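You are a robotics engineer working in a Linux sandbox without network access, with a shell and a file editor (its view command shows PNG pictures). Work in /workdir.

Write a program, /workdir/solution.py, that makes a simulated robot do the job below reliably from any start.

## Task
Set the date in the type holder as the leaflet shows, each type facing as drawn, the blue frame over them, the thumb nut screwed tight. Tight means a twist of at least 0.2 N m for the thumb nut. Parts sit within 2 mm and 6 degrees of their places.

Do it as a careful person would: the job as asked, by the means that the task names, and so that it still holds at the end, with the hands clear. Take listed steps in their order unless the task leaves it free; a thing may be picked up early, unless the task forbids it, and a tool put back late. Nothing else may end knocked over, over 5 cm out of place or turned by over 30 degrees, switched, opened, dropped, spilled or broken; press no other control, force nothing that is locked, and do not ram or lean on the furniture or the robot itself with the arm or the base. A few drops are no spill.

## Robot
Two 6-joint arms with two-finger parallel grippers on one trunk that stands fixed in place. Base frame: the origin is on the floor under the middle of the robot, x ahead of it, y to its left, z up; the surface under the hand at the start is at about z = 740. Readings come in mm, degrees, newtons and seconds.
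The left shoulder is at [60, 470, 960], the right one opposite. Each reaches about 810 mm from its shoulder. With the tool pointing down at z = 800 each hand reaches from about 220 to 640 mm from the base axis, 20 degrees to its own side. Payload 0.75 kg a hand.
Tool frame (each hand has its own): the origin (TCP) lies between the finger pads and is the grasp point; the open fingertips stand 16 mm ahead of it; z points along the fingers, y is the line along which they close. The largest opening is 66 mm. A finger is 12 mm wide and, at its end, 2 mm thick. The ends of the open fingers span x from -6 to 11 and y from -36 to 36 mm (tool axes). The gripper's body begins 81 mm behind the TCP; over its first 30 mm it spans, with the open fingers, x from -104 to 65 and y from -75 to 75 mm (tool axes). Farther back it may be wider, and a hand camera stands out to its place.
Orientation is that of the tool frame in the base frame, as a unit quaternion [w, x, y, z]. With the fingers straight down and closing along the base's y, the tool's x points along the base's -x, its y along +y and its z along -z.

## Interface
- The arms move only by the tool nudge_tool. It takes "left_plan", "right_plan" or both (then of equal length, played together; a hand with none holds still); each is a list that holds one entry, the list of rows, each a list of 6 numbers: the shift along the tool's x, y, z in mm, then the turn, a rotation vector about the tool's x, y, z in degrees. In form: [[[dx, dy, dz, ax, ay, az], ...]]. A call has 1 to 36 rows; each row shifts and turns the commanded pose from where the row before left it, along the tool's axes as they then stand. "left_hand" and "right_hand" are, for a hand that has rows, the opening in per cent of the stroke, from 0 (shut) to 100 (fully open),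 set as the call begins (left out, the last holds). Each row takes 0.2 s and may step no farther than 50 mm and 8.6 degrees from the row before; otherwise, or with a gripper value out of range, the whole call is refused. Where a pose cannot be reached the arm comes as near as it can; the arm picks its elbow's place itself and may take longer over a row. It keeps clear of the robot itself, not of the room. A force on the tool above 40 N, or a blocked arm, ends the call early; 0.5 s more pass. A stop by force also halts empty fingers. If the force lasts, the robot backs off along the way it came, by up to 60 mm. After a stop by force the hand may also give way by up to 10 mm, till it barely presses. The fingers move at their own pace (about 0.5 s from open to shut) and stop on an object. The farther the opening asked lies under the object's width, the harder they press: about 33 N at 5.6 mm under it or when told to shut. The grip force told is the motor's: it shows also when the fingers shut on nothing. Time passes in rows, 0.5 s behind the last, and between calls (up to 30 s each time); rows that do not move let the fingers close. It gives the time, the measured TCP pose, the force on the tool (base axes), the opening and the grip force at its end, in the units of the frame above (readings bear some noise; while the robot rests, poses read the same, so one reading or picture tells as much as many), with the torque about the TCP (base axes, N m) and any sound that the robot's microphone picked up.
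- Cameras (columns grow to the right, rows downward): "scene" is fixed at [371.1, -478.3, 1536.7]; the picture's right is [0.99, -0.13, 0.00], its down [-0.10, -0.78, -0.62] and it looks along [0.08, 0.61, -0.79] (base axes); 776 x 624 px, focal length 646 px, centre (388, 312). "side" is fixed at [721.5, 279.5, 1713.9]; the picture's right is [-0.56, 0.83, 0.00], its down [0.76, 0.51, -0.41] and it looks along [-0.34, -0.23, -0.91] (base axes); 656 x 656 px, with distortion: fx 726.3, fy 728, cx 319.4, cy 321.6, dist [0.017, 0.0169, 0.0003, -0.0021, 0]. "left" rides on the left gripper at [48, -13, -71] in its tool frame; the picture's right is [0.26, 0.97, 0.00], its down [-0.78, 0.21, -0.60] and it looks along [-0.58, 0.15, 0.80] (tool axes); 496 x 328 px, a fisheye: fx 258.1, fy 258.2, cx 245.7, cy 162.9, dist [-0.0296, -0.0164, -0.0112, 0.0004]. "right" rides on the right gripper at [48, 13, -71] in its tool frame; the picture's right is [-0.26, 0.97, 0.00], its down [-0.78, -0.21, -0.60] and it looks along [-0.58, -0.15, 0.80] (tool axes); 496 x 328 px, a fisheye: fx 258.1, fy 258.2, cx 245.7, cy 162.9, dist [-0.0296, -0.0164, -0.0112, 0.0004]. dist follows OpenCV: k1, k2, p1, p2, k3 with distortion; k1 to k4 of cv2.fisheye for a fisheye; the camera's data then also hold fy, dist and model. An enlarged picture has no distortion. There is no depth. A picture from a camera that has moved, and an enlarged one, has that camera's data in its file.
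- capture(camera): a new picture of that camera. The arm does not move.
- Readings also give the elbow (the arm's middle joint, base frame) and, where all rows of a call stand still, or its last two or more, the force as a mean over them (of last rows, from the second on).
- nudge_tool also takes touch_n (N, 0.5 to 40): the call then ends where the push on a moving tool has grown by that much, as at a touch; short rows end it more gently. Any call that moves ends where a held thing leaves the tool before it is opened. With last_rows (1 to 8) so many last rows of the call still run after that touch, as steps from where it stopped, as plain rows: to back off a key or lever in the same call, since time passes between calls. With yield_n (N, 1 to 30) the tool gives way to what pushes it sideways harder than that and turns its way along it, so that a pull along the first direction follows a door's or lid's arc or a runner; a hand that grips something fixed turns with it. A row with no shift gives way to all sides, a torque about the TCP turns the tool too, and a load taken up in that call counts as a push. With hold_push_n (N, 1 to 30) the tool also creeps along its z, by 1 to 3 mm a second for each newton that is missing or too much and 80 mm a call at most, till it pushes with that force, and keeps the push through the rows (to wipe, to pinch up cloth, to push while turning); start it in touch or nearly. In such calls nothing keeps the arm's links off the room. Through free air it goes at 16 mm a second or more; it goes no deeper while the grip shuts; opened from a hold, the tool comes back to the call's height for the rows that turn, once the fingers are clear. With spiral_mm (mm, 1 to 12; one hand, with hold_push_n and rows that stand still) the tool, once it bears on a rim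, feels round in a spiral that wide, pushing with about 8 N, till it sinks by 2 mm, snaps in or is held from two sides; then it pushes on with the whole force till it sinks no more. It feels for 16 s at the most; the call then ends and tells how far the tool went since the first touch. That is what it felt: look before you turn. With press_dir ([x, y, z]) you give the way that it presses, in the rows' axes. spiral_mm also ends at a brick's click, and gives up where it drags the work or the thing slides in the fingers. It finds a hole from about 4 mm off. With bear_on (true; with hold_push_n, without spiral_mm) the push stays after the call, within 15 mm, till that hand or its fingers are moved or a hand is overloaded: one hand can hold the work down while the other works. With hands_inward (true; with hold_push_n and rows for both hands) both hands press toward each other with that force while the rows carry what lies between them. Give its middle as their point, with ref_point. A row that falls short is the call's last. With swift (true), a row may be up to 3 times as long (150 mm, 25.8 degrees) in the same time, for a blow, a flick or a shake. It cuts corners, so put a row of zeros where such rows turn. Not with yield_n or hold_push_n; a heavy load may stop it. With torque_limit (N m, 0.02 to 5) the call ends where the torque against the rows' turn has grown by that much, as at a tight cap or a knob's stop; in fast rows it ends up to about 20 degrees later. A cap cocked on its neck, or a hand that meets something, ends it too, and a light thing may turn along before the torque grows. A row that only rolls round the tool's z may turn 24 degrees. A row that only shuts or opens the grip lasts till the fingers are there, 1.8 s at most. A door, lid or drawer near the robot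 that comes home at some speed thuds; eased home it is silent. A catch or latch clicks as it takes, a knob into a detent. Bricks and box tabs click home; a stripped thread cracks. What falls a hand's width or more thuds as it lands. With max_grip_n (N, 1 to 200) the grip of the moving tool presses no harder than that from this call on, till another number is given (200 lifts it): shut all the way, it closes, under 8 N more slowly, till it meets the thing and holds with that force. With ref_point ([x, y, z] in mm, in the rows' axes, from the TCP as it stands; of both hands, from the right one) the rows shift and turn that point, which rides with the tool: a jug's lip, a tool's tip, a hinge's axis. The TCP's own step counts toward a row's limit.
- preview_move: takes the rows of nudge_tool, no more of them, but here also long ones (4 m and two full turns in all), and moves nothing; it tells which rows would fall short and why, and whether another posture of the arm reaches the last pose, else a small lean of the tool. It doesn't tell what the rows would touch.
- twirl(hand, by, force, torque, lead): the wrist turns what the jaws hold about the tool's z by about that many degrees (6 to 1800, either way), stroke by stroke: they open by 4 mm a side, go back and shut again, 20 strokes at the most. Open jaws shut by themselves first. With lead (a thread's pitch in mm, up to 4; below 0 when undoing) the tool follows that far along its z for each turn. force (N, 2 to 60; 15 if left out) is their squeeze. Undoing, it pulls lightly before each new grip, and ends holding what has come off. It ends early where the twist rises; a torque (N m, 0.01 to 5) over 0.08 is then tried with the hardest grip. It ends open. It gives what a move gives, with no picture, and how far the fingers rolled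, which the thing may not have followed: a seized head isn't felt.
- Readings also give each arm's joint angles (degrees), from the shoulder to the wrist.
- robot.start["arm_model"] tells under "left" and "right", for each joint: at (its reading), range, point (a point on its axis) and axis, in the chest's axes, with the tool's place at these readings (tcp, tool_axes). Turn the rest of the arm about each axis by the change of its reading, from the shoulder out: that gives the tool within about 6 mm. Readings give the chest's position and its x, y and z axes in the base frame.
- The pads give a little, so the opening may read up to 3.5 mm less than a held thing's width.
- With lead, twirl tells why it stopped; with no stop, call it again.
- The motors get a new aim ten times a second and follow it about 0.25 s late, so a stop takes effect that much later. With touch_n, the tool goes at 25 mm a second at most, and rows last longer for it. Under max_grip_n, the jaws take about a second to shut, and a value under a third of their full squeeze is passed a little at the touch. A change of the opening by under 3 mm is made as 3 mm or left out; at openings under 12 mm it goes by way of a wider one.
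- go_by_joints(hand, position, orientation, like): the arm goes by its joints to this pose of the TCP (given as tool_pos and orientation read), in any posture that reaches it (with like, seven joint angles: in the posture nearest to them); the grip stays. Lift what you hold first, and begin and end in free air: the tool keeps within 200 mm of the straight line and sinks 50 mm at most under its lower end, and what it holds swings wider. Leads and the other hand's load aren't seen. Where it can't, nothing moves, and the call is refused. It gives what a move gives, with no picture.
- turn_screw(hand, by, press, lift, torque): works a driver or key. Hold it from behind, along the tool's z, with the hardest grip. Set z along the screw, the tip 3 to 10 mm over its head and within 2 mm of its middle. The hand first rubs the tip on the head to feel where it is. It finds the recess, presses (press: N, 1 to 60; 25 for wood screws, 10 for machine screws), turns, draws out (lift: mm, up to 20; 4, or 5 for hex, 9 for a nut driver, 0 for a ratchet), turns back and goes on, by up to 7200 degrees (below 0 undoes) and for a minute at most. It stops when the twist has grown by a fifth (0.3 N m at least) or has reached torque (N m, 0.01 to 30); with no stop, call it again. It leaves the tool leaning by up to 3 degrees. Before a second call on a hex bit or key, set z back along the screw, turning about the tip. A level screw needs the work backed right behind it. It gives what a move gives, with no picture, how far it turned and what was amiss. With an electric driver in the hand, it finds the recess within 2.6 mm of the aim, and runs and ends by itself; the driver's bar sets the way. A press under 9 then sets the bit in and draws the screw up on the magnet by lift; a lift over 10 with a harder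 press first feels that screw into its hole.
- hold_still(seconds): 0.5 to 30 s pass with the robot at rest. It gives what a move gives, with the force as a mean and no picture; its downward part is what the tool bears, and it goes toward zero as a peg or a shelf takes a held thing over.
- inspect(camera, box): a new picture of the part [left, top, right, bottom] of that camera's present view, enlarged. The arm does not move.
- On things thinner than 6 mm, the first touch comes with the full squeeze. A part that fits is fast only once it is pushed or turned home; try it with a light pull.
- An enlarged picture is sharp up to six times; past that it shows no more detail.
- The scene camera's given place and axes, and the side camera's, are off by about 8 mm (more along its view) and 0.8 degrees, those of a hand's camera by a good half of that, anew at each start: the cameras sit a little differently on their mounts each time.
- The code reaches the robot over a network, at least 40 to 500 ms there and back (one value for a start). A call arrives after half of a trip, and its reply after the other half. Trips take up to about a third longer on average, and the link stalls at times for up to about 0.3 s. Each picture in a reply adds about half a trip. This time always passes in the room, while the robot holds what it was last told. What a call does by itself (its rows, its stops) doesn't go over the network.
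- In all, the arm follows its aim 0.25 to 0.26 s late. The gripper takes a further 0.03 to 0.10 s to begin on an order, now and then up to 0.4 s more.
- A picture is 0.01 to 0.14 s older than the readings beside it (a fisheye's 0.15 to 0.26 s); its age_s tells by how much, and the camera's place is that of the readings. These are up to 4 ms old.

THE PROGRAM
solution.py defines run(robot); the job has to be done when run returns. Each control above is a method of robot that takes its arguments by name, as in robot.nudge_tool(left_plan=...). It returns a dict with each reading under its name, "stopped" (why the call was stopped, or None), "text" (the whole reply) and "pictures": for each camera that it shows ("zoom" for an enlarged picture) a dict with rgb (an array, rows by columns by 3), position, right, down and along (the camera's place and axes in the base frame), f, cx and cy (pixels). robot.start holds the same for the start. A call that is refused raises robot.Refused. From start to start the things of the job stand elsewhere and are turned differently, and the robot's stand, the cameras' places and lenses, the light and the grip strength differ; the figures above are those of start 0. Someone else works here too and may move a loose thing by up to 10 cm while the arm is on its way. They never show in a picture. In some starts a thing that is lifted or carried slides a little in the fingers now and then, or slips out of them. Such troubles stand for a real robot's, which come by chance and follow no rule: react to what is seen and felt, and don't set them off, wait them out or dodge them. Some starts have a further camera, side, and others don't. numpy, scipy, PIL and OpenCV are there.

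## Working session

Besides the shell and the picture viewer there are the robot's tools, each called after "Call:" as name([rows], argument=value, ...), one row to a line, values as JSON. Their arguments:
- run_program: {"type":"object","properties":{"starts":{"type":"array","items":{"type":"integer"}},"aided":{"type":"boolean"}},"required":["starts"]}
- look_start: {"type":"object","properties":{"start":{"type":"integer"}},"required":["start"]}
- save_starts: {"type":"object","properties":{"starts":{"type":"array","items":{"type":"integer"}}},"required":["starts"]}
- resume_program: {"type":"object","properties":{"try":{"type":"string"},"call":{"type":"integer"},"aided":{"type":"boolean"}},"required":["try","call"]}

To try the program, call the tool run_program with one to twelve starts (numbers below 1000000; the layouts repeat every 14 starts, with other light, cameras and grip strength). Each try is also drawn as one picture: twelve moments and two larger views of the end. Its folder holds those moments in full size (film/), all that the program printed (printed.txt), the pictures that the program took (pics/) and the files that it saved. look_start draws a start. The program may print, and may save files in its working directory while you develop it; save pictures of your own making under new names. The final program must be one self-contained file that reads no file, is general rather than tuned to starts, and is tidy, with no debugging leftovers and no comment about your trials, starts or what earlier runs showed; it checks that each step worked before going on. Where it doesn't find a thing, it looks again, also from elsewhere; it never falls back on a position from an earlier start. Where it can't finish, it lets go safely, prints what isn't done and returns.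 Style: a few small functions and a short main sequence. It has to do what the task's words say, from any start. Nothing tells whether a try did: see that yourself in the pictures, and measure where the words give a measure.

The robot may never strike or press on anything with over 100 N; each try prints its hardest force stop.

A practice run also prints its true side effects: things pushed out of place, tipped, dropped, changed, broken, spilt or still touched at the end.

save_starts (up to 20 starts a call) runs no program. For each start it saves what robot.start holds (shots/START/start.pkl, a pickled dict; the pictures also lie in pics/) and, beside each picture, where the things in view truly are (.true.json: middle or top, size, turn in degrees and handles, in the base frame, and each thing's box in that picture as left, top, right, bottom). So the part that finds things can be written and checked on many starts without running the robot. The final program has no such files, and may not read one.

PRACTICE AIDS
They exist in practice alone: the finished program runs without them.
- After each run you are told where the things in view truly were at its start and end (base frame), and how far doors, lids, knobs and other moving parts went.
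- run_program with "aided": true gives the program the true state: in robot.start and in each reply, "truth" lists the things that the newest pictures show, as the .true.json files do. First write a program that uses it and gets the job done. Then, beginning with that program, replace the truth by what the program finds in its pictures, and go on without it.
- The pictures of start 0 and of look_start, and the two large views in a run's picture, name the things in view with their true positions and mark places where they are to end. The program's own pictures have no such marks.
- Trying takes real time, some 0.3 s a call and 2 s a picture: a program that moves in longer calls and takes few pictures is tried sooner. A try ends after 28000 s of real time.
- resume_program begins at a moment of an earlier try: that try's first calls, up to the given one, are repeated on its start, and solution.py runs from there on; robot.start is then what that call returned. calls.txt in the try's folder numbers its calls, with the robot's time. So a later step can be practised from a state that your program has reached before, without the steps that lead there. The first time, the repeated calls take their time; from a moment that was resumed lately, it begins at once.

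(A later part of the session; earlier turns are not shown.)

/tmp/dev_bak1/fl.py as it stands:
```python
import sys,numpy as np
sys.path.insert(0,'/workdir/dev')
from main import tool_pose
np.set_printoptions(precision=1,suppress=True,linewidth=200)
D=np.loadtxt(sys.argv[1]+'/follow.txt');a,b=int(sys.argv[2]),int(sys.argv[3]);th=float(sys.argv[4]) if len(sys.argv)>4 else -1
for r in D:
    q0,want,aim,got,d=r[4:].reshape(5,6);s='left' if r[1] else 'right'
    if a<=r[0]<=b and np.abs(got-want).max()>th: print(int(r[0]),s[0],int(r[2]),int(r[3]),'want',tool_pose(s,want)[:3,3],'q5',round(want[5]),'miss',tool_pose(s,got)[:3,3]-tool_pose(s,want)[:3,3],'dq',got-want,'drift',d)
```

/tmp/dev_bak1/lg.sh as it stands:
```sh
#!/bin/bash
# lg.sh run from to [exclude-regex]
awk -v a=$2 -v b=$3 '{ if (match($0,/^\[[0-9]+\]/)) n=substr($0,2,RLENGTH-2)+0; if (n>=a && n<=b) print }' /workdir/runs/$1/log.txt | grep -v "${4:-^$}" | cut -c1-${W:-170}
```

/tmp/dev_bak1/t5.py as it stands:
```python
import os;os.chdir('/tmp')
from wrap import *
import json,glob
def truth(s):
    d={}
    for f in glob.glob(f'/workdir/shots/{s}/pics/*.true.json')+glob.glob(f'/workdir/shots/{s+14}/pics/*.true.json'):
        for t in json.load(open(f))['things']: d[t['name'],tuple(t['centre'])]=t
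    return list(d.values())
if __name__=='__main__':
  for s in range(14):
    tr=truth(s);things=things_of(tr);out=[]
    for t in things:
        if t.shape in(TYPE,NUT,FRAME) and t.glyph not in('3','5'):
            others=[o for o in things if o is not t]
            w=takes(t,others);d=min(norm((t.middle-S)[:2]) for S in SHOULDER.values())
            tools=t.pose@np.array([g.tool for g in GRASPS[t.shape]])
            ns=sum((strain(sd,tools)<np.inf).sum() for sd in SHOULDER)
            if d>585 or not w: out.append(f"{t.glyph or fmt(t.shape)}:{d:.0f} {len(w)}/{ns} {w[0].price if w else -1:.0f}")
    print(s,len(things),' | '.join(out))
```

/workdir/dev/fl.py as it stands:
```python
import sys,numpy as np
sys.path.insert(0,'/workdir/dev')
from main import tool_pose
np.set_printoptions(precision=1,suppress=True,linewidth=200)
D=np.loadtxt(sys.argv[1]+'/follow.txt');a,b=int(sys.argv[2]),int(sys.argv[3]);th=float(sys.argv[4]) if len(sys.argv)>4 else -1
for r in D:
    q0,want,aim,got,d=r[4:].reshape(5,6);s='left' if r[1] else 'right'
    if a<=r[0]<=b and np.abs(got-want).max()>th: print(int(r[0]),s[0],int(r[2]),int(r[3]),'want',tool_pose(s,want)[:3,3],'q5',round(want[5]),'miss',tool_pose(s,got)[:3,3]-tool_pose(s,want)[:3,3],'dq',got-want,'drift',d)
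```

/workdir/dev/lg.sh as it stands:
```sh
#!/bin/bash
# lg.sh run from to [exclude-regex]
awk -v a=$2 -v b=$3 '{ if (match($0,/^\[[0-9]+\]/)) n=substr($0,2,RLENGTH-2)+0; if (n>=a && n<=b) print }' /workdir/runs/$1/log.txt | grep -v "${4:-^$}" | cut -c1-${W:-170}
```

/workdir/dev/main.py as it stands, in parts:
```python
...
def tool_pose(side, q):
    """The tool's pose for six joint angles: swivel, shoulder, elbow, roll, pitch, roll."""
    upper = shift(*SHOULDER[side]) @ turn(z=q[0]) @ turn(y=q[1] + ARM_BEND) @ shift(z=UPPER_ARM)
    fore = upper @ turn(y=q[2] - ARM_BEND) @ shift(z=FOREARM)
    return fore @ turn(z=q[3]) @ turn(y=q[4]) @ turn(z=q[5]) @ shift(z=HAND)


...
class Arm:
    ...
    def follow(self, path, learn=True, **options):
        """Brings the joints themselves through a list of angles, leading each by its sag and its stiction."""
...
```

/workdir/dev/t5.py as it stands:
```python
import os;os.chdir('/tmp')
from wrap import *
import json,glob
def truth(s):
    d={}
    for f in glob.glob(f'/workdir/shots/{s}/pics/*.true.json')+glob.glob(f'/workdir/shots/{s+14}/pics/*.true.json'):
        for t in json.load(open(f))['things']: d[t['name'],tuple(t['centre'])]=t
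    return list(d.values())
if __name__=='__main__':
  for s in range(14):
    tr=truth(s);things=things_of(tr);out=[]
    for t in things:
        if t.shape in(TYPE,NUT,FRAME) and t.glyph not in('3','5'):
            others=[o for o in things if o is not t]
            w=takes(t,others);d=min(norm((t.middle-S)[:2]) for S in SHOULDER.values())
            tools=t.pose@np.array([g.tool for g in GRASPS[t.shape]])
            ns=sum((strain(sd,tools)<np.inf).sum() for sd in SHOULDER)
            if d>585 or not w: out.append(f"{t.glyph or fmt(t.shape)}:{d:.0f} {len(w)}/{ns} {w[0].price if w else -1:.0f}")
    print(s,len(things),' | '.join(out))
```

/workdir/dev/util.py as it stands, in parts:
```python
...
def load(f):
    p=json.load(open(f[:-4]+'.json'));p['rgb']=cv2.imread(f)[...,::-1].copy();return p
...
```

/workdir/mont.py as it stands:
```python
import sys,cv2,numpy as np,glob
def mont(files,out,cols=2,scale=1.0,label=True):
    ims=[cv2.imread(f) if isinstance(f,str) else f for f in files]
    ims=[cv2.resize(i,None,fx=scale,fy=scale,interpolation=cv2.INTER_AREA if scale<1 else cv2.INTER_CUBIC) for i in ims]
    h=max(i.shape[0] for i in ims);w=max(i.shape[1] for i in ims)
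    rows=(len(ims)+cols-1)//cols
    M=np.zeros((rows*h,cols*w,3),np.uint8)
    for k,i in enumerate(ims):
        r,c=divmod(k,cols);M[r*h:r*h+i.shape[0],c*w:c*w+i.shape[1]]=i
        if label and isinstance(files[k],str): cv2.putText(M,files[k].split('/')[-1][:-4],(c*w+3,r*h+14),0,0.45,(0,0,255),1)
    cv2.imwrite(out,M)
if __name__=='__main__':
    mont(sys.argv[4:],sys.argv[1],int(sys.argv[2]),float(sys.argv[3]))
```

Call:
run_program(starts=[42,44,46,47])

```text
start 42: the program crashed; ended at 280 s after 171 calls; force stops 0; side effects: none; picture: runs/029_start42/film.png
truly, at the start (base frame, mm): type holder middle [415.0, 55.0, 761.0], turned 174.0 degrees; figure one type middle [605.0, -212.0, 755.0], turned -118.0 degrees; letter kay type middle [422.0, -40.0, 755.0], turned 62.0 degrees; figure two type middle [591.0, -92.0, 755.0], turned 170.0 degrees; figure seven type middle [472.0, 137.0, 755.0], turned 54.0 degrees; figure two type middle [335.0, -227.0, 755.0], turned -83.0 degrees; blue clamp frame middle [455.0, 361.0, 758.0], turned -74.0 degrees; thumb nut middle [604.0, 59.0, 746.0], turned -75.0 degrees; figure five type middle [476.0, -76.0, 763.0], turned -90.0 degrees; frame rest middle [455.0, 361.0, 748.0], turned -74.0 degrees; type board middle [505.0, -145.0, 744.0], turned -90.0 degrees; figure three type middle [534.0, -145.0, 763.0], turned -90.0 degrees; blue dosing cup middle [515.0, 620.0, 758.0], turned -90.0 degrees; blue dosing cup middle [440.0, 665.0, 758.0], turned -90.0 degrees; steel hopper middle [625.0, 600.0, 786.0], turned -90.0 degrees
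truly, at the end (base frame, mm): type holder middle [415.0, 55.0, 761.0], turned 174.0 degrees; figure one type middle [383.0, 58.0, 767.0], turned 174.0 degrees; letter kay type middle [422.0, -40.0, 755.0], turned 62.0 degrees; figure two type middle [587.0, -92.0, 755.0], turned 171.0 degrees; figure seven type middle [357.0, 61.0, 767.0], turned 174.0 degrees; figure two type middle [338.0, 63.0, 767.0], turned 174.0 degrees; blue clamp frame middle [455.0, 361.0, 758.0], turned -74.0 degrees; thumb nut middle [604.0, 59.0, 746.0], turned -75.0 degrees; figure three type middle [534.0, -145.0, 763.0], turned -90.0 degrees; figure five type middle [476.0, -76.0, 763.0], turned -90.0 degrees; type board middle [505.0, -145.0, 744.0], turned -90.0 degrees; date type leaflet middle [784.0, 116.0, 873.0], turned -76.0 degrees; frame rest middle [455.0, 361.0, 748.0], turned -74.0 degrees
type 2: the right arm was stopped: stopped in row 6 (right hand): the held thing left the tool; the commanded pose is now the measured one
Traceback (most recent call last):
  File "solution.py", line 4, in run
    main.run(Spy(robot))
    ~~~~~~~~^^^^^^^^^^^^
  File "/workdir/dev/main.py", line 1418, in run
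    advance(table, arms)
    ~~~~~~~^^^^^^^^^^^^^
  File "/workdir/dev/main.py", line 1382, in advance
    fetch(arm, thing, plan, others)
    ~~~~~^^^^^^^^^^^^^^^^^^^^^^^^^^
  File "/workdir/dev/main.py", line 1176, in fetch
    arm.load, arm.origin = take(arm, thing, plan, others), thing.pose
                           ~~~~^^^^^^^^^^^^^^^^^^^^^^^^^^
  File "/workdir/dev/main.py", line 1164, in take
    arm.settle(tool(0), 0.8, tries=5)
    ~~~~~~~~~~^^^^^^^^^^^^^^^^^^^^^^^
  File "/workdir/dev/main.py", line 704, in settle
    self.glide(pose)
    ~~~~~~~~~~^^^^^^
  File "/workdir/dev/main.py", line 688, in glide
    self.follow([self.joints_for(start @ as_pose(step * (k + 1) / n)) for k in range(n)], **options)
    ~~~~~~~~~~~^^^^^^^^^^^^^^^^^^^^^^^^^^^^^^^^^^^^^^^^^^^^^^^^^^^^^^^^^^^^^^^^^^^^^^^^^^^^^^^^^^^^^
  File "/workdir/dev/wrap.py", line 56, in follow
    with open('follow.txt','a') as f: print(ROBOT[0].n,int(s.side=='left'),int(learn),len(path),*np.r_[q0,path[-1],joints(s.side,s.aim),s.q,d].round(3),file=f)
                                                                                                                   ~~~~~~^^^^^^^^^^^^^^
  File "/workdir/dev/main.py", line 539, in joints
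    x, y, z = np.moveaxis(T[..., :3, 3] - HAND * T[..., :3, 2] - SHOULDER[side], -1, 0)
                          ~^^^^^^^^^^^^
TypeError: 'NoneType' object is not subscriptable

start 44: the program ran to its end; ended at 1679 s after 873 calls; force stops 0; side effects: none; picture: runs/029_start44/film.png
truly, at the start (base frame, mm): type holder middle [425.0, 73.0, 761.0], turned 32.0 degrees; figure one type middle [602.0, 17.0, 755.0], turned -12.0 degrees; letter kay type middle [410.0, -174.0, 755.0], turned -169.0 degrees; figure two type middle [674.0, -309.0, 755.0], turned 83.0 degrees; figure seven type middle [515.0, -122.0, 755.0], turned 102.0 degrees; figure two type middle [318.0, -144.0, 755.0], turned -2.0 degrees; blue clamp frame middle [605.0, 285.0, 758.0], turned -91.0 degrees; thumb nut middle [467.0, 247.0, 746.0], turned -150.0 degrees; figure five type middle [476.0, -176.0, 763.0], turned -90.0 degrees; frame rest middle [605.0, 285.0, 748.0], turned -91.0 degrees; type board middle [505.0, -245.0, 744.0], turned -90.0 degrees; figure three type middle [534.0, -245.0, 763.0], turned -90.0 degrees
truly, at the end (base frame, mm): type holder middle [397.0, 78.0, 761.0], turned 33.0 degrees; figure one type middle [423.0, 95.0, 767.0], turned 33.0 degrees; letter kay type middle [386.0, 71.0, 767.0], turned 33.0 degrees; figure two type middle [461.0, 119.0, 767.0], turned 33.0 degrees; figure seven type middle [446.0, 109.0, 767.0], turned 33.0 degrees; figure two type middle [407.0, 85.0, 767.0], turned 33.0 degrees; blue clamp frame middle [633.0, 279.0, 752.0], turned -91.0 degrees; thumb nut middle [467.0, 247.0, 746.0], turned -150.0 degrees; figure five type middle [476.0, -176.0, 763.0], turned -90.0 degrees
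frame: the part did not go into its seat
frame: a part was not found
frame: a part was not found
frame: a part was not found
frame: a part was not found
frame: a part was not found
frame: a part was not found
frame: a part was not found
frame: a part was not found
frame: a part was not found
frame: a part was not found
frame: a part was not found
frame: a part was not found
Not done: frame, thumb nut

start 46: the program ran to its end; ended at 883 s after 415 calls; force stops 0; side effects: none; picture: runs/029_start46/film.png
truly, at the start (base frame, mm): type holder middle [314.0, 30.0, 761.0], turned -70.0 degrees; figure one type middle [392.0, -282.0, 755.0], turned -47.0 degrees; letter kay type middle [315.0, -251.0, 755.0], turned 9.0 degrees; figure two type middle [476.0, -405.0, 755.0], turned -103.0 degrees; figure seven type middle [553.0, 25.0, 755.0], turned 87.0 degrees; figure two type middle [417.0, -102.0, 755.0], turned -111.0 degrees; blue clamp frame middle [482.0, 244.0, 758.0], turned -59.0 degrees; thumb nut middle [604.0, 89.0, 746.0], turned 114.0 degrees; frame rest middle [482.0, 244.0, 748.0], turned -59.0 degrees; figure five type middle [476.0, -176.0, 763.0], turned -90.0 degrees; type board middle [505.0, -245.0, 744.0], turned -90.0 degrees; figure three type middle [534.0, -245.0, 763.0], turned -90.0 degrees
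truly, at the end (base frame, mm): type holder middle [303.0, 24.0, 761.0], turned -79.0 degrees; figure one type middle [308.0, -6.0, 767.0], turned -79.0 degrees; letter kay type middle [300.0, 36.0, 767.0], turned -79.0 degrees; figure two type middle [305.0, 12.0, 767.0], turned -79.0 degrees; figure seven type middle [314.0, -33.0, 767.0], turned -79.0 degrees; figure two type middle [317.0, -51.0, 767.0], turned -80.0 degrees; blue clamp frame middle [309.0, -8.0, 768.0], turned 101.0 degrees; thumb nut middle [325.0, -94.0, 776.0], turned -70.0 degrees
type 2: a part is not where it was
The date is set, the frame is on and the nut is tight.

start 47: the program ran to its end; ended at 386 s after 219 calls; force stops 0; side effects: none; picture: runs/029_start47/film.png
truly, at the start (base frame, mm): type holder middle [485.0, 164.0, 761.0], turned -90.0 degrees; figure one type middle [610.0, 65.0, 755.0], turned 34.0 degrees; letter kay type middle [458.0, -165.0, 755.0], turned -150.0 degrees; figure two type middle [345.0, -30.0, 755.0], turned -138.0 degrees; figure seven type middle [562.0, 134.0, 755.0], turned 158.0 degrees; figure two type middle [647.0, -184.0, 755.0], turned 3.0 degrees; blue clamp frame middle [582.0, 358.0, 758.0], turned -104.0 degrees; thumb nut middle [382.0, 151.0, 746.0], turned 63.0 degrees; figure five type middle [526.0, -76.0, 763.0], turned -90.0 degrees; type board middle [555.0, -145.0, 744.0], turned -90.0 degrees; figure three type middle [584.0, -145.0, 763.0], turned -90.0 degrees; frame rest middle [582.0, 358.0, 748.0], turned -104.0 degrees
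truly, at the end (base frame, mm): type holder middle [485.0, 164.0, 761.0], turned -89.0 degrees; figure one type middle [485.0, 133.0, 767.0], turned -89.0 degrees; letter kay type middle [458.0, -165.0, 755.0], turned -150.0 degrees; figure two type middle [486.0, 87.0, 767.0], turned -89.0 degrees; figure seven type middle [485.0, 106.0, 767.0], turned -90.0 degrees; figure two type middle [647.0, -184.0, 755.0], turned 3.0 degrees; blue clamp frame middle [582.0, 358.0, 758.0], turned -104.0 degrees; thumb nut middle [382.0, 151.0, 746.0], turned 63.0 degrees
type 1: the left arm was stopped: stopped in row 1 (left hand): the held thing left the tool; the commanded pose is now the measured one
type 1: there is no way to reach the part and its seat
type 1: there is no way to reach the part and its seat
type 1: there is no way to reach the part and its seat
type 1: there is no way to reach the part and its seat
type 1: there is no way to reach the part and its seat
type 1: there is no way to reach the part and its seat
type 1: there is no way to reach the part and its seat
type 1: there is no way to reach the part and its seat
type 1: there is no way to reach the part and its seat
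type 1: there is no way to reach the part and its seat
type 1: there is no way to reach the part and its seat
type 1: there is no way to reach the part and its seat
Not done: type 1, type 2, type K, frame, thumb nut
```

```bash
cd /workdir; for d in $(ls -d runs/* | tail -4); do echo == $d; grep "MOVE\|FAILED\|REPLY\|SLID\|stroke\|dragged" $d/log.txt | cut -c1-150; done
```

```text
== runs/029_start42
[20] MOVE 0 fit TYPE 2 [ 324.9 -225.2  754.5] right 31.90 10.00 19.30 [326.2  59.7 752.    0.    0.  174.7]
[64] MOVE 1 fit TYPE 7 [458.6 133.4 754.5] left 20.45 0.00 19.30 [344.4  57.7 752.    0.   -0.  175.1]
[97] MOVE 2 fit TYPE 1 [ 590.  -208.8  754.5] right 54.11 20.00 19.30 [371.4  55.6 752.    0.   -0.  174.6]
[136] MOVE 3 set_down TYPE 2 [575.9 -91.3 754.5] right 47.23 30.00 19.30 [330. -20. 740.   0.   0. -80.]
[152] REPLY nudge_tool stopped in row 6 (right hand): the held thing left the tool; the commanded pose is now the measured one
[152] FAILED the right arm was stopped: stopped in row 6 (right hand): the held thing left the tool; the commanded pose is now the measured one
[159] MOVE 3 fit TYPE 2 [572.4 -91.1 754.5] right 89.69 20.00 19.30 [389.8  53.9 752.    0.   -0.  174.4]
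== runs/029_start44
[22] MOVE 0 set_down TYPE 2 [ 681.9 -311.7  754.5] right 48.18 20.00 15.40 [310. 100. 740.   0.   0. 180.]
[43] SLID [ 2.2  0.2 -5.4  1.8  0.1  0.3]
[55] MOVE 0 fit TYPE 2 [320.4 112.  754.5] left 5.20 0.00 19.30 [507.  111.9 752.   -0.   -0.   30.1]
[90] MOVE 1 set_down TYPE 7 [ 526.2 -122.6  754.5] right 44.12 10.00 19.30 [350. -60. 740.   0.   0. -80.]
[117] MOVE 1 fit TYPE 7 [350.8 -52.4 754.5] left 30.99 10.00 19.30 [491.  102.7 752.   -0.   -0.   30.1]
[151] MOVE 2 drag shape None [440.5  73.3 760.5] left 3.60 0.00 47.60 [438.6  89.7 740.   -0.   -0.   30.3]
[169] dragged (5.51 1.21)
[180] MOVE 2 set_down TYPE 1 [616.6  14.7 754.5] left 110.95 50.00 19.30 [ 410.  220.  740.   -0.   -0. -100.]
[196] SLID [ 0.1  0.  -0.4  9.3  2.5  8.1]
[209] MOVE 2 fit TYPE 1 [429.4 226.3 754.5] left 14.85 0.00 19.30 [439.   95.1 752.   -0.   -0.   31.6]
[245] MOVE 3 set_down TYPE 2 [ 328.8 -141.3  754.5] right 33.46 0.00 19.30 [330. -40. 740.   0.   0.  80.]
[273] MOVE 3 fit TYPE 2 [332.3 -43.1 754.5] left 25.61 0.00 19.30 [423.2  85.4 752.   -0.   -0.   31.6]
[318] MOVE 4 fit TYPE K [ 420.  -172.9  754.5] right 40.85 20.00 19.30 [401.8  72.3 752.   -0.   -0.   31.4]
[367] MOVE 5 fit FRAME None [623.9 280.9 758.5] left 76.93 10.00 41.40 [439.8  95.5 765.    0.   -0.   31.4]
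[440] FAILED the part did not go into its seat
[492] FAILED a part was not found
[528] FAILED a part was not found
[561] FAILED a part was not found
[597] FAILED a part was not found
[630] FAILED a part was not found
[663] FAILED a part was not found
[699] FAILED a part was not found
[732] FAILED a part was not found
[768] FAILED a part was not found
[804] FAILED a part was not found
[837] FAILED a part was not found
[873] FAILED a part was not found
== runs/029_start46
[20] MOVE 0 fit TYPE 2 [ 491.7 -407.2  754.5] right 5.20 0.00 19.30 [360.4 -45.  752.    0.   -0.  -69.9]
[25] FAILED a part is not where it was
[30] MOVE 0 fit TYPE 2 [ 435.6 -105.1  754.5] right 5.20 0.00 19.30 [360.4 -45.  752.    0.   -0.  -69.9]
[72] MOVE 1 set_down TYPE 7 [572.9  20.3 754.5] left 70.18 50.00 15.40 [490. 100. 740.   0.   0. 100.]
[99] MOVE 1 fit TYPE 7 [493.4  97.2 754.5] left 21.93 0.00 19.30 [354.  -27.6 752.    0.   -0.  -69.9]
[135] MOVE 2 fit TYPE 1 [ 408.6 -284.5  754.5] right 14.85 0.00 19.30 [344.7  -2.2 752.    0.   -0.  -69.9]
[165] MOVE 3 fit TYPE 2 [ 557.8 -429.7  754.5] right 19.05 0.00 19.30 [338.3  15.3 752.    0.   -0.  -69.9]
[200] MOVE 4 fit TYPE K [ 332.9 -252.5  754.5] right 6.96 0.00 19.30 [329.8  38.8 752.    0.   -0.  -69.9]
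[231] MOVE 5 fit FRAME None [503.4 239.1 758.5] left 46.00 0.00 41.40 [345.1  -3.1 765.    0.   -0.  -69.9]
[274] MOVE 6 set_down NUT None [623.9  83.8 746. ] left 98.21 40.00 27 [450. -60. 740.   0.   0. -60.]
[290] SLID [ 1.4 -0.3 -1.1 -3.  -0.   3.6]
[303] MOVE 6 fit NUT None [446.1 -66.5 746. ] right 12.00 0.00 27 [375.4 -85.7 777.7   0.   -0.  -69.9]
[351] stroke 8.10 False False 0.10 24.80 129.32 [356.1 -87.1 795. ] [-1.4, -2.7, 0.1]
[361] stroke 6.62 False False 0.15 24.80 139.85 [352.7 -88.5 791.9] [-0.3, -0.7, 0.3]
[368] stroke 5.79 False False 0.13 24.80 151.92 [347.5 -90.4 791.6] [1.7, 1.0, -0.3]
[380] stroke 4.89 False False 0.12 24.80 133.27 [345.5 -90.  790.9] [-0.7, -0.9, -1.5]
[387] stroke 3.77 False False 0.08 24.80 158.03 [340.7 -92.4 789.5] [1.4, 1.7, 1.0]
[396] stroke 3.09 False False 0.15 26.60 152.43 [337.  -95.1 788.7] [-2.5, -1.9, 0.5]
[404] REPLY nudge_tool stopped in row 30 (right hand): the torque grew by the amount asked; the commanded pose is now the measured one
[404] stroke 1.88 False True 0.31 24.80 86.85 [333.3 -95.5 787.7] [2.3, 4.0, 0.8]
[411] REPLY nudge_tool stopped in row 30 (right hand): the torque grew by the amount asked; the commanded pose is now the measured one
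[411] stroke 1.10 True True 0.13 25.20 -73.39 [322.1 -89.5 788.5] [1.0, 0.5, 1.0]
== runs/029_start47
[20] MOVE 0 fit TYPE 2 [354.1 -49.5 754.5] left 42.39 10.00 19.30 [492.9  71.  752.    0.   -0.  -88.9]
[35] SLID [-0.8  0.   3.8  0.6  2.1 -0. ]
[60] MOVE 1 set_down TYPE 7 [568.6 118.8 754.5] left 36.91 20.00 19.30 [ 390.   40.  740.   -0.   -0. -160.]
[85] MOVE 1 fit TYPE 7 [389.1  30.4 754.5] left 19.05 0.00 19.30 [492.5  89.5 752.   -0.   -0.  -88.9]
[126] MOVE 2 set_down TYPE 1 [616.9  50.7 754.5] left 73.79 40.00 15.40 [410.  20. 740.   0.   0.   0.]
[151] MOVE 2 fit TYPE 1 [417.7   7.6 754.5] left 27.85 10.00 19.30 [492.  116.6 752.   -0.   -0.  -88.9]
[171] REPLY nudge_tool stopped in row 1 (left hand): the held thing left the tool; the commanded pose is now the measured one
[171] FAILED the left arm was stopped: stopped in row 1 (left hand): the held thing left the tool; the commanded pose is now the measured one
[197] FAILED there is no way to reach the part and its seat
[199] FAILED there is no way to reach the part and its seat
[201] FAILED there is no way to reach the part and its seat
[203] FAILED there is no way to reach the part and its seat
[205] FAILED there is no way to reach the part and its seat
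[207] FAILED there is no way to reach the part and its seat
[209] FAILED there is no way to reach the part and its seat
[211] FAILED there is no way to reach the part and its seat
[213] FAILED there is no way to reach the part and its seat
[215] FAILED there is no way to reach the part and its seat
[217] FAILED there is no way to reach the part and its seat
[219] FAILED there is no way to reach the part and its seat
```

```bash
cd /workdir; sed -i 's/joints(s.side,s.aim),s.q,d/path[-1] if s.aim is None else joints(s.side,s.aim),s.q,d/' dev/wrap.py; dev/lg.sh 029_start47 160 200; dev/lg.sh 029_start42 136 175; python3 dev/fl.py runs/029_start42 144 171
```

```text
[162] grip 19.00 19.30 [-0.3 -0.9  0.2  0.3 -0.2 -0. ]
[165] load 54 left TYPE 0.92 gap 19.00 in tool [ 6.7  0.3 33.3] off [  1.9 -19.8  -0.6] [-1.9  1.2 -1.6]
[165] sight 55 left shape 0.99 gap 19.00 in tool [13.9 -5.5 90. ] off [  1.9 -19.8  -0.6] [-1.9  1.2 -1.6]
[166] hover 36 [-2.2  3.5  9.2  2.1  2.1 -0.5] [ 0.1  0.8  1.9  0.3  0.2 -0.3]
[167] load 56 left TYPE 0.96 gap 19.00 in tool [ 6.7  0.3 33. ] off [  5.  -17.8   1.6] [-2.5 -1.3 -1.1]
[167] sight 57 left shape 0.99 gap 19.00 in tool [16.1 -2.4 83.2] off [  5.  -17.8   1.6] [-2.5 -1.3 -1.1]
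[168] hover 36 [-0.5  1.8  3.1  1.1 -0.2 -0.2] [0.3 0.  0.8 0.  0.1 0. ]
[169] load 58 left TYPE 0.88 gap 19.00 in tool [ 6.9 -0.  32.3] off [  5.7 -17.3   2.5] [-2.5 -1.8 -1.2]
[169] sight 59 left shape 0.99 gap 19.00 in tool [16.2  0.7 79.7] off [  5.7 -17.3   2.5] [-2.5 -1.8 -1.2]
[171] REPLY nudge_tool stopped in row 1 (left hand): the held thing left the tool; the commanded pose is now the measured one
[171] FAILED the left arm was stopped: stopped in row 1 (left hand): the held thing left the tool; the commanded pose is now the measured one
[179] examine 60 shape (0.92 0.91) None [492.6 109.6 735.   -0.   -0.3 -88.9]
[184] examine 61 TYPE (0.95 1.25) K [ 463.2 -158.3  738.1    5.1   -2.3 -142.4]
[185] examine 62 TYPE (0.99 0.99) None [519.3 -60.6 747.8  -4.1  -2.7  96.9]
[186] examine 63 TYPE (0.93 1.23) 2 [ 652.1 -154.7  752.    -1.    -5.     9.8]
[187] examine 64 TYPE (0.83 1.02) 2 [458.5  94.6 747.6   4.   -3.5 -83.1]
[192] examine 65 TYPE (0.98 0.77) None [499.4 129.  770.  -79.9 -87.7  57. ]
[193] examine 66 TYPE (0.97 0.84) None [481.3  83.1 733.7  57.2  52.8  84. ]
[194] examine 67 TYPE (0.87 0.87) None [534.7 -55.5 731.6   4.7  -2.5  92.8]
[195] examine 68 TYPE (0.79 1.07) K [ 471.1 -143.5  720.7    2.1   10.  -142.3]
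[197] FAILED there is no way to reach the part and its seat
[199] FAILED there is no way to reach the part and its seat
[136] MOVE 3 set_down TYPE 2 [575.9 -91.3 754.5] right 47.23 30.00 19.30 [330. -20. 740.   0.   0. -80.]
[139] sight 57 right TYPE 0.97 gap 42.20 in tool [ 17.4  -4.7 104.6] off [-14.9  -3.5  -1.7] [ 2.   1.3 -1.7]
[141] sight 58 right TYPE 0.98 gap 42.20 in tool [12.4 -0.9 59.3] off [-17.3  -2.1  -1. ] [ 2.9  1.1 -1.7]
[145] sight 59 right TYPE 0.96 gap 34.20 in tool [12.5  0.2 36.3] off [-16.9  -1.7  -2. ] [ 2.7  1.  -1.7]
[151] grip 19.20 19.30 [ 0.   0.5 -0.9  0.1  0.4 -0.6]
[152] REPLY nudge_tool stopped in row 6 (right hand): the held thing left the tool; the commanded pose is now the measured one
[152] FAILED the right arm was stopped: stopped in row 6 (right hand): the held thing left the tool; the commanded pose is now the measured one
[159] examine 60 TYPE (0.90 1.20) 2 [575.1 -80.5 728.7  -0.1   1.  171.7]
[159] MOVE 3 fit TYPE 2 [572.4 -91.1 754.5] right 89.69 20.00 19.30 [389.8  53.9 752.    0.   -0.  174.4]
[162] sight 61 right TYPE 1.00 gap 41.90 in tool [ -6.6   3.6 103.1] off [0. 0. 0.] [0. 0. 0.]
[164] sight 62 right TYPE 0.98 gap 41.90 in tool [ 5.9 -0.1 56.3] off [-16.1  -1.8  -0.5] [ 2.3  1.3 -0. ]
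[168] sight 63 right TYPE 0.95 gap 33.90 in tool [18.8 -5.6 50.2] off [-16.9  -0.9  -1. ] [2.2 1.  0. ]
144 r 1 4 want [585.2 -88.3 779.2] q5 63 miss [ 0.3 -0.7  0.4] dq [ 0.   0.1 -0.2 -0.2  0.3  0.3] drift [-0.1 -0.1  0.4  0.2 -0.1 -0. ]
146 r 1 1 want [586.7 -89.2 776.6] q5 63 miss [-0.5  0.8  0. ] dq [ 0.1  0.3 -0.6 -0.1  0.5  0.1] drift [-0.1 -0.1  0.4  0.2 -0.1  0. ]
147 r 1 1 want [586.5 -89.  776.8] q5 63 miss [ 0.3 -0.6  1.7] dq [-0.1  0.  -0.4  0.3  0.5 -0.2] drift [-0.1  0.1  0.2  0.2 -0.   0. ]
148 r 1 1 want [586.7 -89.2 776.6] q5 63 miss [0.7 0.7 1. ] dq [ 0.1  0.3 -0.7 -0.1  0.4 -0.1] drift [-0.1  0.1  0.2  0.2  0.   0. ]
149 r 1 1 want [586.4 -89.  777.1] q5 63 miss [1.1 0.1 0.3] dq [-0.1  0.  -0.  -0.  -0.2 -0.1] drift [-0.1  0.2  0.   0.2  0.1  0. ]
150 r 1 1 want [586.6 -89.1 776.9] q5 63 miss [0.8 0.2 0.5] dq [ 0.  -0.   0.1 -0.3 -0.2  0.2] drift [-0.1  0.2  0.   0.2  0.1  0. ]
156 r 1 6 want [570.4 -85.1 841.2] q5 60 miss [-1.1  0.2 -5.1] dq [ 0.   0.5 -0.2  0.3  0.1  0.1] drift [0. 0. 0. 0. 0. 0.]
157 r 1 27 want [  93.3 -281.2  972.3] q5 0 miss [ 0.4 -0.5  2.6] dq [ 0.  -0.8  0.  -0.2  0.  -0.1] drift [ 0.   0.2 -0.1  0.   0.   0. ]
161 r 1 26 want [551.1 -88.  839.1] q5 56 miss [-1.3 -2.  -2.7] dq [-0.1 -0.   0.5  0.   0.1 -0. ] drift [ 0. -0. -0.  0.  0. -0.]
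163 r 1 6 want [576.9 -88.2 797.3] q5 52 miss [-1.2 -0.4 -1.4] dq [ 0.   0.1 -0.   0.1  0.3  0.1] drift [-0.  -0.   0.1  0.   0.  -0. ]
166 r 1 1 want [579.1 -89.2 794. ] q5 51 miss [ 0.  -1.4 -0.3] dq [-0.1 -0.3  0.7 -0.1 -0.3 -0.2] drift [0.  0.  0.1 0.  0.  0. ]
167 r 1 4 want [589.7 -86.2 796.7] q5 51 miss [-0.4 -0.2 -1.8] dq [ 0.   0.7 -1.   0.1  0.7 -0.4] drift [-0.  -0.1  0.3  0.   0.   0. ]
169 r 1 3 want [595.3 -82.7 819.5] q5 51 miss [ -1.4  -0.6 -10.2] dq [-0.   0.5  0.8  0.1 -0.8  0.3] drift [-0.   0.1  0.1  0.   0.1 -0.1]
170 r 1 5 want [595.3 -82.7 819.5] q5 51 miss [-2.1 -0.9 -7.6] dq [ 0.   0.1  1.1  0.1 -0.5 -0. ] drift [-0.   0.3  0.3  0.   0.  -0. ]
```

```bash
cd /workdir; dev/lg.sh 029_start44 367 462
```

```text
[367] examine 135 NUT (0.00 0.00) None None
[367] MOVE 5 fit FRAME None [623.9 280.9 758.5] left 76.93 10.00 41.40 [439.8  95.5 765.    0.   -0.   31.4]
[371] sight 136 left FRAME 0.97 gap 64.30 in tool [ 1.  10.4 87.7] off [11.9 -5.9  0.7] [-2.8 -0.1 -0.5]
[373] sight 137 left FRAME 0.96 gap 64.30 in tool [ 1.4  0.8 44.6] off [18.9 -5.6  0.3] [-2.2 -2.1 -0.6]
[377] sight 138 left FRAME 0.94 gap 56.20 in tool [ 1.7  3.  23. ] off [18.  -6.1  1.4] [-2.2 -4.  -0.5]
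[383] grip 41.30 41.40 [-0.1  1.6  1.  -0.3  0.   0.3]
[386] load 139 left FRAME 0.99 gap 41.30 in tool [ 0.4  0.1 15.3] off [18.9 -6.   1.3] [-2.4 -3.5 -0.2]
[386] sight 140 left shape 0.92 gap 41.30 in tool [-21.4  -5.   96.6] off [18.9 -6.   1.3] [-2.4 -3.5 -0.2]
[390] hover 43 [-3.3 -2.3 16.2  4.4  3.   0. ] [-0.5 -0.1 -0.7 -0.4 -0.1  0.1]
[391] load 141 left FRAME 0.99 gap 41.30 in tool [ 0.4  0.1 15.4] off [ 16.7 -11.2   0.8] [ 0.7  1.7 -0.5]
[391] sight 142 left shape 0.88 gap 41.30 in tool [-10.8  -2.9  82.4] off [ 16.7 -11.2   0.8] [ 0.7  1.7 -0.5]
[393] hover 43 [ 0.3 -0.3 -0.   2.2 -0.2  0.2] [ 0.7  0.7 -2.   0.2 -0.3  0.1]
[394] load 143 left FRAME 0.99 gap 41.30 in tool [ 0.4  0.1 15.4] off [ 17.8 -11.7   1.5] [ 2.9  3.  -0.3]
[394] sight 144 left shape 0.86 gap 41.30 in tool [-9.2 -0.8 81.1] off [ 17.8 -11.7   1.5] [ 2.9  3.  -0.3]
[396] hover 21 [ 1.3  1.6 20.4 -1.2 -0.5  0. ] [ 0.6  0.1  1.2 -0.4  0.1 -0.2]
[397] load 145 left FRAME 0.94 gap 41.30 in tool [ 0.4  0.1 15.5] off [ 17.6 -10.4   1.8] [ 1.8  2.1 -0.3]
[397] sight 146 left shape 0.82 gap 41.30 in tool [-7.6 -2.3 62.7] off [ 17.6 -10.4   1.8] [ 1.8  2.1 -0.3]
[400] hover 21 [ 0.7  0.8  1.9  1.3  0.5 -0.2] [ 0.2 -0.1 -0.6  0.1 -0.   0.3]
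[401] press [ 0.  -0.3 16.6] [0. 0.] [-0.2  0.1 -0.2]
[402] press [ 0.7 -1.2 15.1] [0. 0.] [-0.6  0.1  0.1]
[403] press [ 0.9 -1.6 14.8] [-0.7  1.2] [-0.9 -0.1  0.2]
[404] press [ 0.9 -1.7 14.8] [-1.3  2.3] [-1.1 -0.   0.2]
[405] press [ 0.7 -1.7 14.8] [-1.7  2.5] [-1.3 -0.1  0.2]
[406] press [ 0.7 -1.5 14.8] [-1.7  2.5] [-1.2  0.   0.2]
[407] press [ 0.6 -1.4 14.9] [-1.7  2.5] [-1.2 -0.1  0.3]
[408] press [ 0.7 -1.5 14.9] [-1.7  2.5] [-1.2  0.   0.1]
[409] press [ 0.6 -1.4 14.9] [-1.7  2.5] [-1.2  0.   0.3]
[411] load 147 left FRAME 0.97 gap 41.30 in tool [ 0.4  0.1 15.4] off [ 17.5 -10.    2.6] [ 3.1  3.2 -0.2]
[411] sight 148 left shape 0.86 gap 41.30 in tool [-7.2 -0.3 63.2] off [ 17.5 -10.    2.6] [ 3.1  3.2 -0.2]
[414] hover 21 [ 0.5  1.4  2.4 -1.8 -0.2  0.1] [-0.2 -0.6 -0.3  0.1  0.1  0. ]
[415] press [ 0.3 -0.7 16.5] [0. 0.] [-0.2 -0.  -0.3]
[416] press [ 1.  -1.9 13.7] [0. 0.] [-0.9 -0.1  0.1]
[417] press [ 1.2 -2.  10.9] [0. 0.] [-0.7 -0.   0.2]
[418] press [ 1.8 -2.4  9.8] [0. 0.] [-0.9 -0.2 -0. ]
[419] press [ 1.5 -1.5  6.8] [-1.8  2.4] [-1.2 -0.2  0. ]
[420] press [ 1.4 -1.7  5.3] [-1.8  2.4] [-1.4 -0.3  0.3]
[421] press [ 1.3 -1.8  5. ] [-2.4  2.5] [-1.5 -0.3  0.2]
[422] press [ 1.2 -1.9  4.1] [-2.5  2.5] [-1.5 -0.4  0.3]
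[423] press [ 1.2 -2.   4.1] [-2.5  2.5] [-1.5 -0.4  0.3]
[425] load 149 left FRAME 0.98 gap 41.30 in tool [ 0.4  0.1 15.3] off [17.  -8.9  2.8] [ 1.6  2.1 -0.3]
[425] sight 150 left shape 0.94 gap 41.30 in tool [-9.6  0.9 61.9] off [17.  -8.9  2.8] [ 1.6  2.1 -0.3]
[428] hover 21 [-2.1  2.   1.6 -4.   1.2 -0.5] [-0.2 -0.2  0.3  0.   0.1  0. ]
[429] load 151 left FRAME 0.99 gap 41.30 in tool [ 0.4  0.1 15.3] off [14.7 -6.2  1.9] [-1.7 -0.3 -0.3]
[429] sight 152 left shape 0.91 gap 41.30 in tool [-7.4 -0.  59.9] off [14.7 -6.2  1.9] [-1.7 -0.3 -0.3]
[430] hover 21 [-1.1  0.2 -0.7 -1.   0.1 -0.2] [ 0.2 -0.1  1.1 -0.2  0.1  0.2]
[431] press [ 0.9 -0.9 16. ] [0. 0.] [-0.4 -0.   0.2]
[432] press [ 1.  -0.9 15.9] [0. 0.] [-0.3 -0.  -0.1]
[433] press [ 1.1 -1.  15.5] [-1.   0.9] [-0.5 -0.1  0. ]
[434] press [ 1.1 -1.  15.4] [-1.7  1.5] [-0.7 -0.2  0. ]
[435] press [ 0.8 -0.8 15.5] [-2.1  1.9] [-0.8 -0.2 -0.1]
[436] press [ 0.6 -0.8 15.5] [-2.   1.9] [-0.8 -0.1 -0.1]
[437] press [ 0.7 -0.8 15.5] [-1.8  2. ] [-0.8 -0.2  0.2]
[438] press [-0.4  0.8  8.8] [-1.8  2. ] [-0.2 -0.1 -0.1]
[439] press [-0.3  0.7  4.1] [-1.8  2. ] [-0.3 -0.  -0.1]
[440] FAILED the part did not go into its seat
[445] load 153 left FRAME 0.96 gap 41.30 in tool [ 0.6  0.1 15. ] off [0. 0. 0.] [0. 0. 0.]
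[447] set down 7 -0.88
[455] examine 154 FRAME (0.00 0.00) None None
[456] examine 155 REST (0.77 0.75) None [623.8 281.  726.    0.6  -0.5  88.2]
[457] examine 156 NUT (0.00 0.00) None None
[458] examine 157 NUT (0.00 0.00) None None
[459] examine 158 NUT (0.00 0.00) None None
[460] examine 159 NUT (0.00 0.00) None None
```

```bash
cd /workdir/runs/029_start44; python3 ../../mont.py ../../v/a.png 3 0.75 o142_sight.jpg o146_sight.jpg o148_sight.jpg o150_sight.jpg o152_sight.jpg o154_examine.jpg
```

```text
(no output)
```

View /workdir/v/a.png

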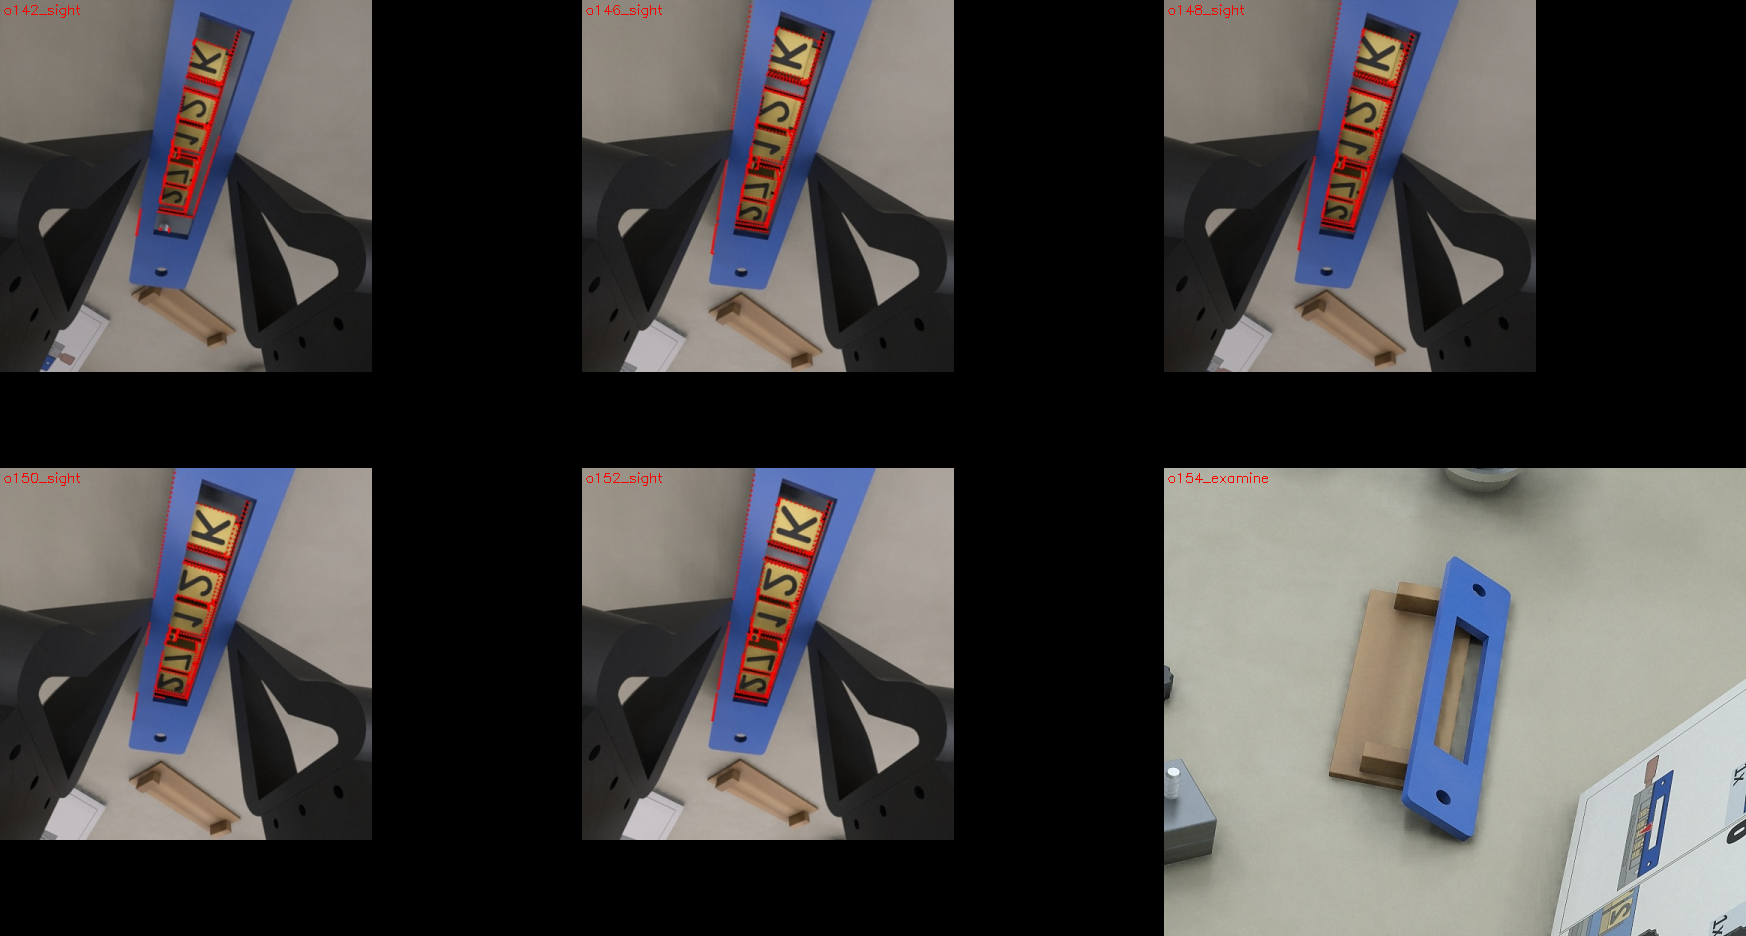

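```bash
cd /workdir/runs/029_start47; python3 ../../mont.py ../../v/a.png 3 0.5 o060_examine.jpg o062_examine.jpg o064_examine.jpg o065_examine.jpg o066_examine.jpg o063_examine.jpg; ls pics | grep -v "zoom\|json" | tr '\n' ' '; cd ../029_start42;  python3 ../../mont.py ../../v/b.png 2 0.7 o062_sight.jpg o063_sight.jpg
```

```text
000_left.png 000_right.png 000_scene.png 000_side.png 011_scene.png 071_scene.png 073_scene.png 103_scene.png 149_scene.png 151_scene.png 178_scene.png 209_scene.png 214_right.png 223_left.png 229_scene.png 230_scene.png 231_scene.png 232_scene.png 233_scene.png 234_scene.png 235_scene.png 236_scene.png 237_scene.png 238_scene.png 239_scene.png 240_scene.png 241_scene.png 242_scene.png 243_scene.png 244_scene.png 245_scene.png 246_scene.png 247_scene.png 248_scene.png 249_scene.png 250_scene.png 251_scene.png 
```

View /workdir/v/a.png

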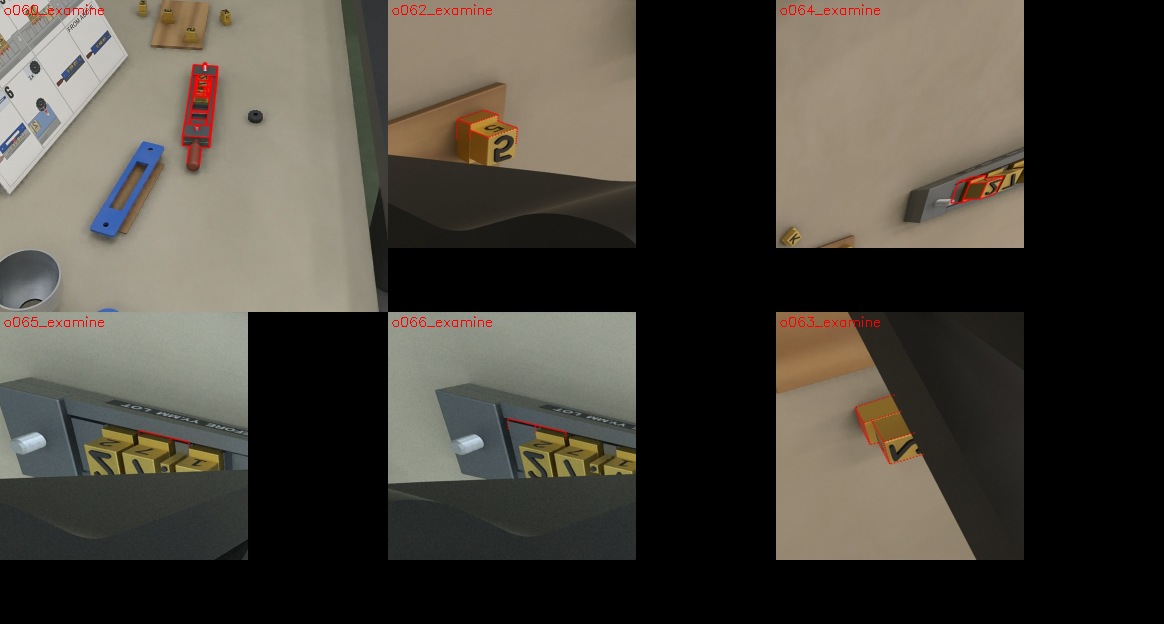

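View /workdir/v/b.png

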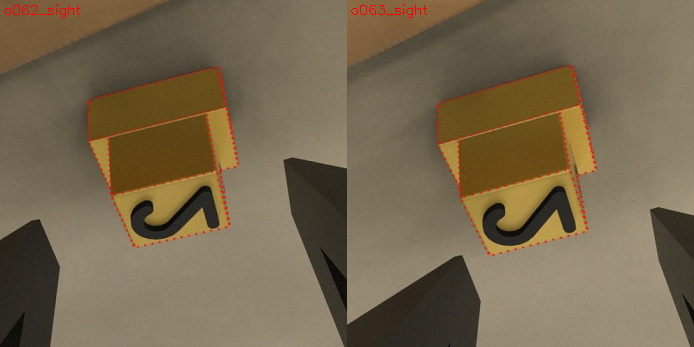

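```bash
cd /workdir/dev; cat > u3.py <<'EOF'
import os,re,sys;os.chdir('/tmp/w')
from s0 import *
def recs(d):
    out=[]
    with open(d+'/rec.pkl','rb') as f:
        while 1:
            try: out.append(pickle.load(f))
            except EOFError: return out
if __name__=='__main__':
  for d in sys.argv[1:]:
    d='/workdir/runs/'+d;print(d);L=[l for l in open(d+'/log.txt') if re.match(r'\[\d+\] (sight|load) ',l)];F=np.loadtxt(d+'/follow.txt');rows={}
    for l,nx in zip(L,L[1:]):
        w=l.split();n=int(w[0][1:-1])
        if w[1]=='sight' and w[4]=='shape' and nx.split()[3]==w[3] and int(nx.split()[0][1:-1])-n<15:
            v=np.array([float(x) for x in re.findall(r'-?\d+\.?\d*',nx.split('off')[1])]);f=F[(F[:,0]<=n)&(F[:,1]==(w[3]=='left'))][-1];T=tool_pose(w[3],f[22:28])
            rows.setdefault((w[3],int(round(np.degrees(np.arctan2(T[1,0],T[0,0]))/30)*30),w[7][:2]),[]).append(v)
    for k,v in rows.items(): print(' ',k,len(v),np.median(v,0),np.std(v,0)[3:])
EOF
python3 u3.py 029_start42 029_start44 029_start46 029_start47 024_start20 024_start29 | grep -v ") [12] "
```

```text
/workdir/runs/029_start42
  ('right', 180, '19') 9 [-15.   -3.2  -1.4   1.9   1.3  -1.7] [0.5 0.2 0.1]
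  ('left', 180, '19') 4 [-11.4   0.3  -3.4   2.9  -0.6  -0.1] [0.  0.1 0.1]
/workdir/runs/029_start44
  ('left', 30, '19') 4 [15.  -4.8  0.2 -2.8 -0.3 -1.1] [0.1 0.3 0.1]
  ('left', -150, '19') 12 [11.8 -5.8  0.3 -3.  -0.2 -0.7] [0.2 0.2 0.4]
  ('left', -150, '28') 3 [11.6 -5.9  0.6 -2.8 -0.1 -0.6] [0.2 0.3 0.4]
  ('right', 30, '19') 4 [17.5 -1.1  0.4  0.5  1.2 -3.5] [0.3 0.2 0.1]
  ('left', -150, '41') 6 [ 17.2 -10.2   1.9   1.7   2.1  -0.3] [1.6 1.1 0.1]
/workdir/runs/029_start46
  ('right', -60, '19') 4 [18.1 -3.4  3.4  2.5  2.3 -3.9] [0.1 0.  0.1]
  ('left', 120, '19') 4 [18.8 -1.7  1.4  0.5  0.5 -2.3] [0.1 0.1 0.1]
  ('right', 120, '19') 12 [17.1 -0.3  4.3  2.4  2.5 -3.7] [0.2 0.2 0.2]
  ('right', 120, '28') 3 [17.4 -0.4  4.4  2.4  2.4 -3.9] [0.1 0.1 0.2]
  ('left', 120, '41') 4 [19.4 -1.9  1.4  0.3  0.7 -2.5] [0.1 0.3 0. ]
  ('right', -60, '25') 4 [17.5 -3.8  2.9  2.7  2.  -4.1] [0.2 0.1 0.1]
/workdir/runs/029_start47
  ('left', -90, '19') 4 [  5.5 -20.1   1.9  -2.5  -0.6  -1.4] [0.4 0.1 0.1]
  ('left', 90, '19') 6 [  4.7 -17.8   0.3  -2.7  -0.2  -1.6] [0.2 0.8 0.3]
/workdir/runs/024_start20
  ('left', 180, '19') 3 [-10.4  11.2   0.9  -1.3   1.    1.7] [0.1 0.  0. ]
  ('left', 0, '19') 16 [-7.2 12.5  1.2 -1.2  1.4  1.4] [0.5 0.2 0.1]
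  ('left', 0, '28') 4 [-7.2 12.6  0.5 -1.3  1.2  1.4] [0.1 0.4 0.1]
  ('left', 0, '41') 4 [-7.8 12.6  0.9 -1.4  1.1  1.6] [0.4 0.3 0.1]
  ('left', 0, '66') 70 [-7.2 11.3  1.2 -0.3  1.5  1. ] [0.6 0.2 0.2]
  ('left', 0, '63') 14 [0. 0. 0. 0. 0. 0.] [0. 0. 0.]
  ('left', -180, '25') 7 [-10.9  12.    1.   -2.    0.8   1.4] [0.7 0.4 0.2]
  ('left', 0, '65') 3 [-7.5 10.4  0.4  0.   1.3  1.2] [0.6 0.6 0.6]
/workdir/runs/024_start29
  ('left', -120, '19') 20 [-14.5  -0.6  -0.9   3.4   1.2  -0.4] [0.2 0.3 0.1]
  ('left', -120, '28') 5 [-14.5  -0.3  -1.2   3.4   1.2  -0.4] [0.3 0.2 0. ]
  ('left', -120, '41') 9 [-10.   -1.7  -1.7   4.4   5.6  -0.5] [1.2 1.9 0.5]
  ('left', -90, '25') 5 [-16.   -4.9   1.9   6.1   0.5  -0.6] [2.1 1.1 0.5]
```

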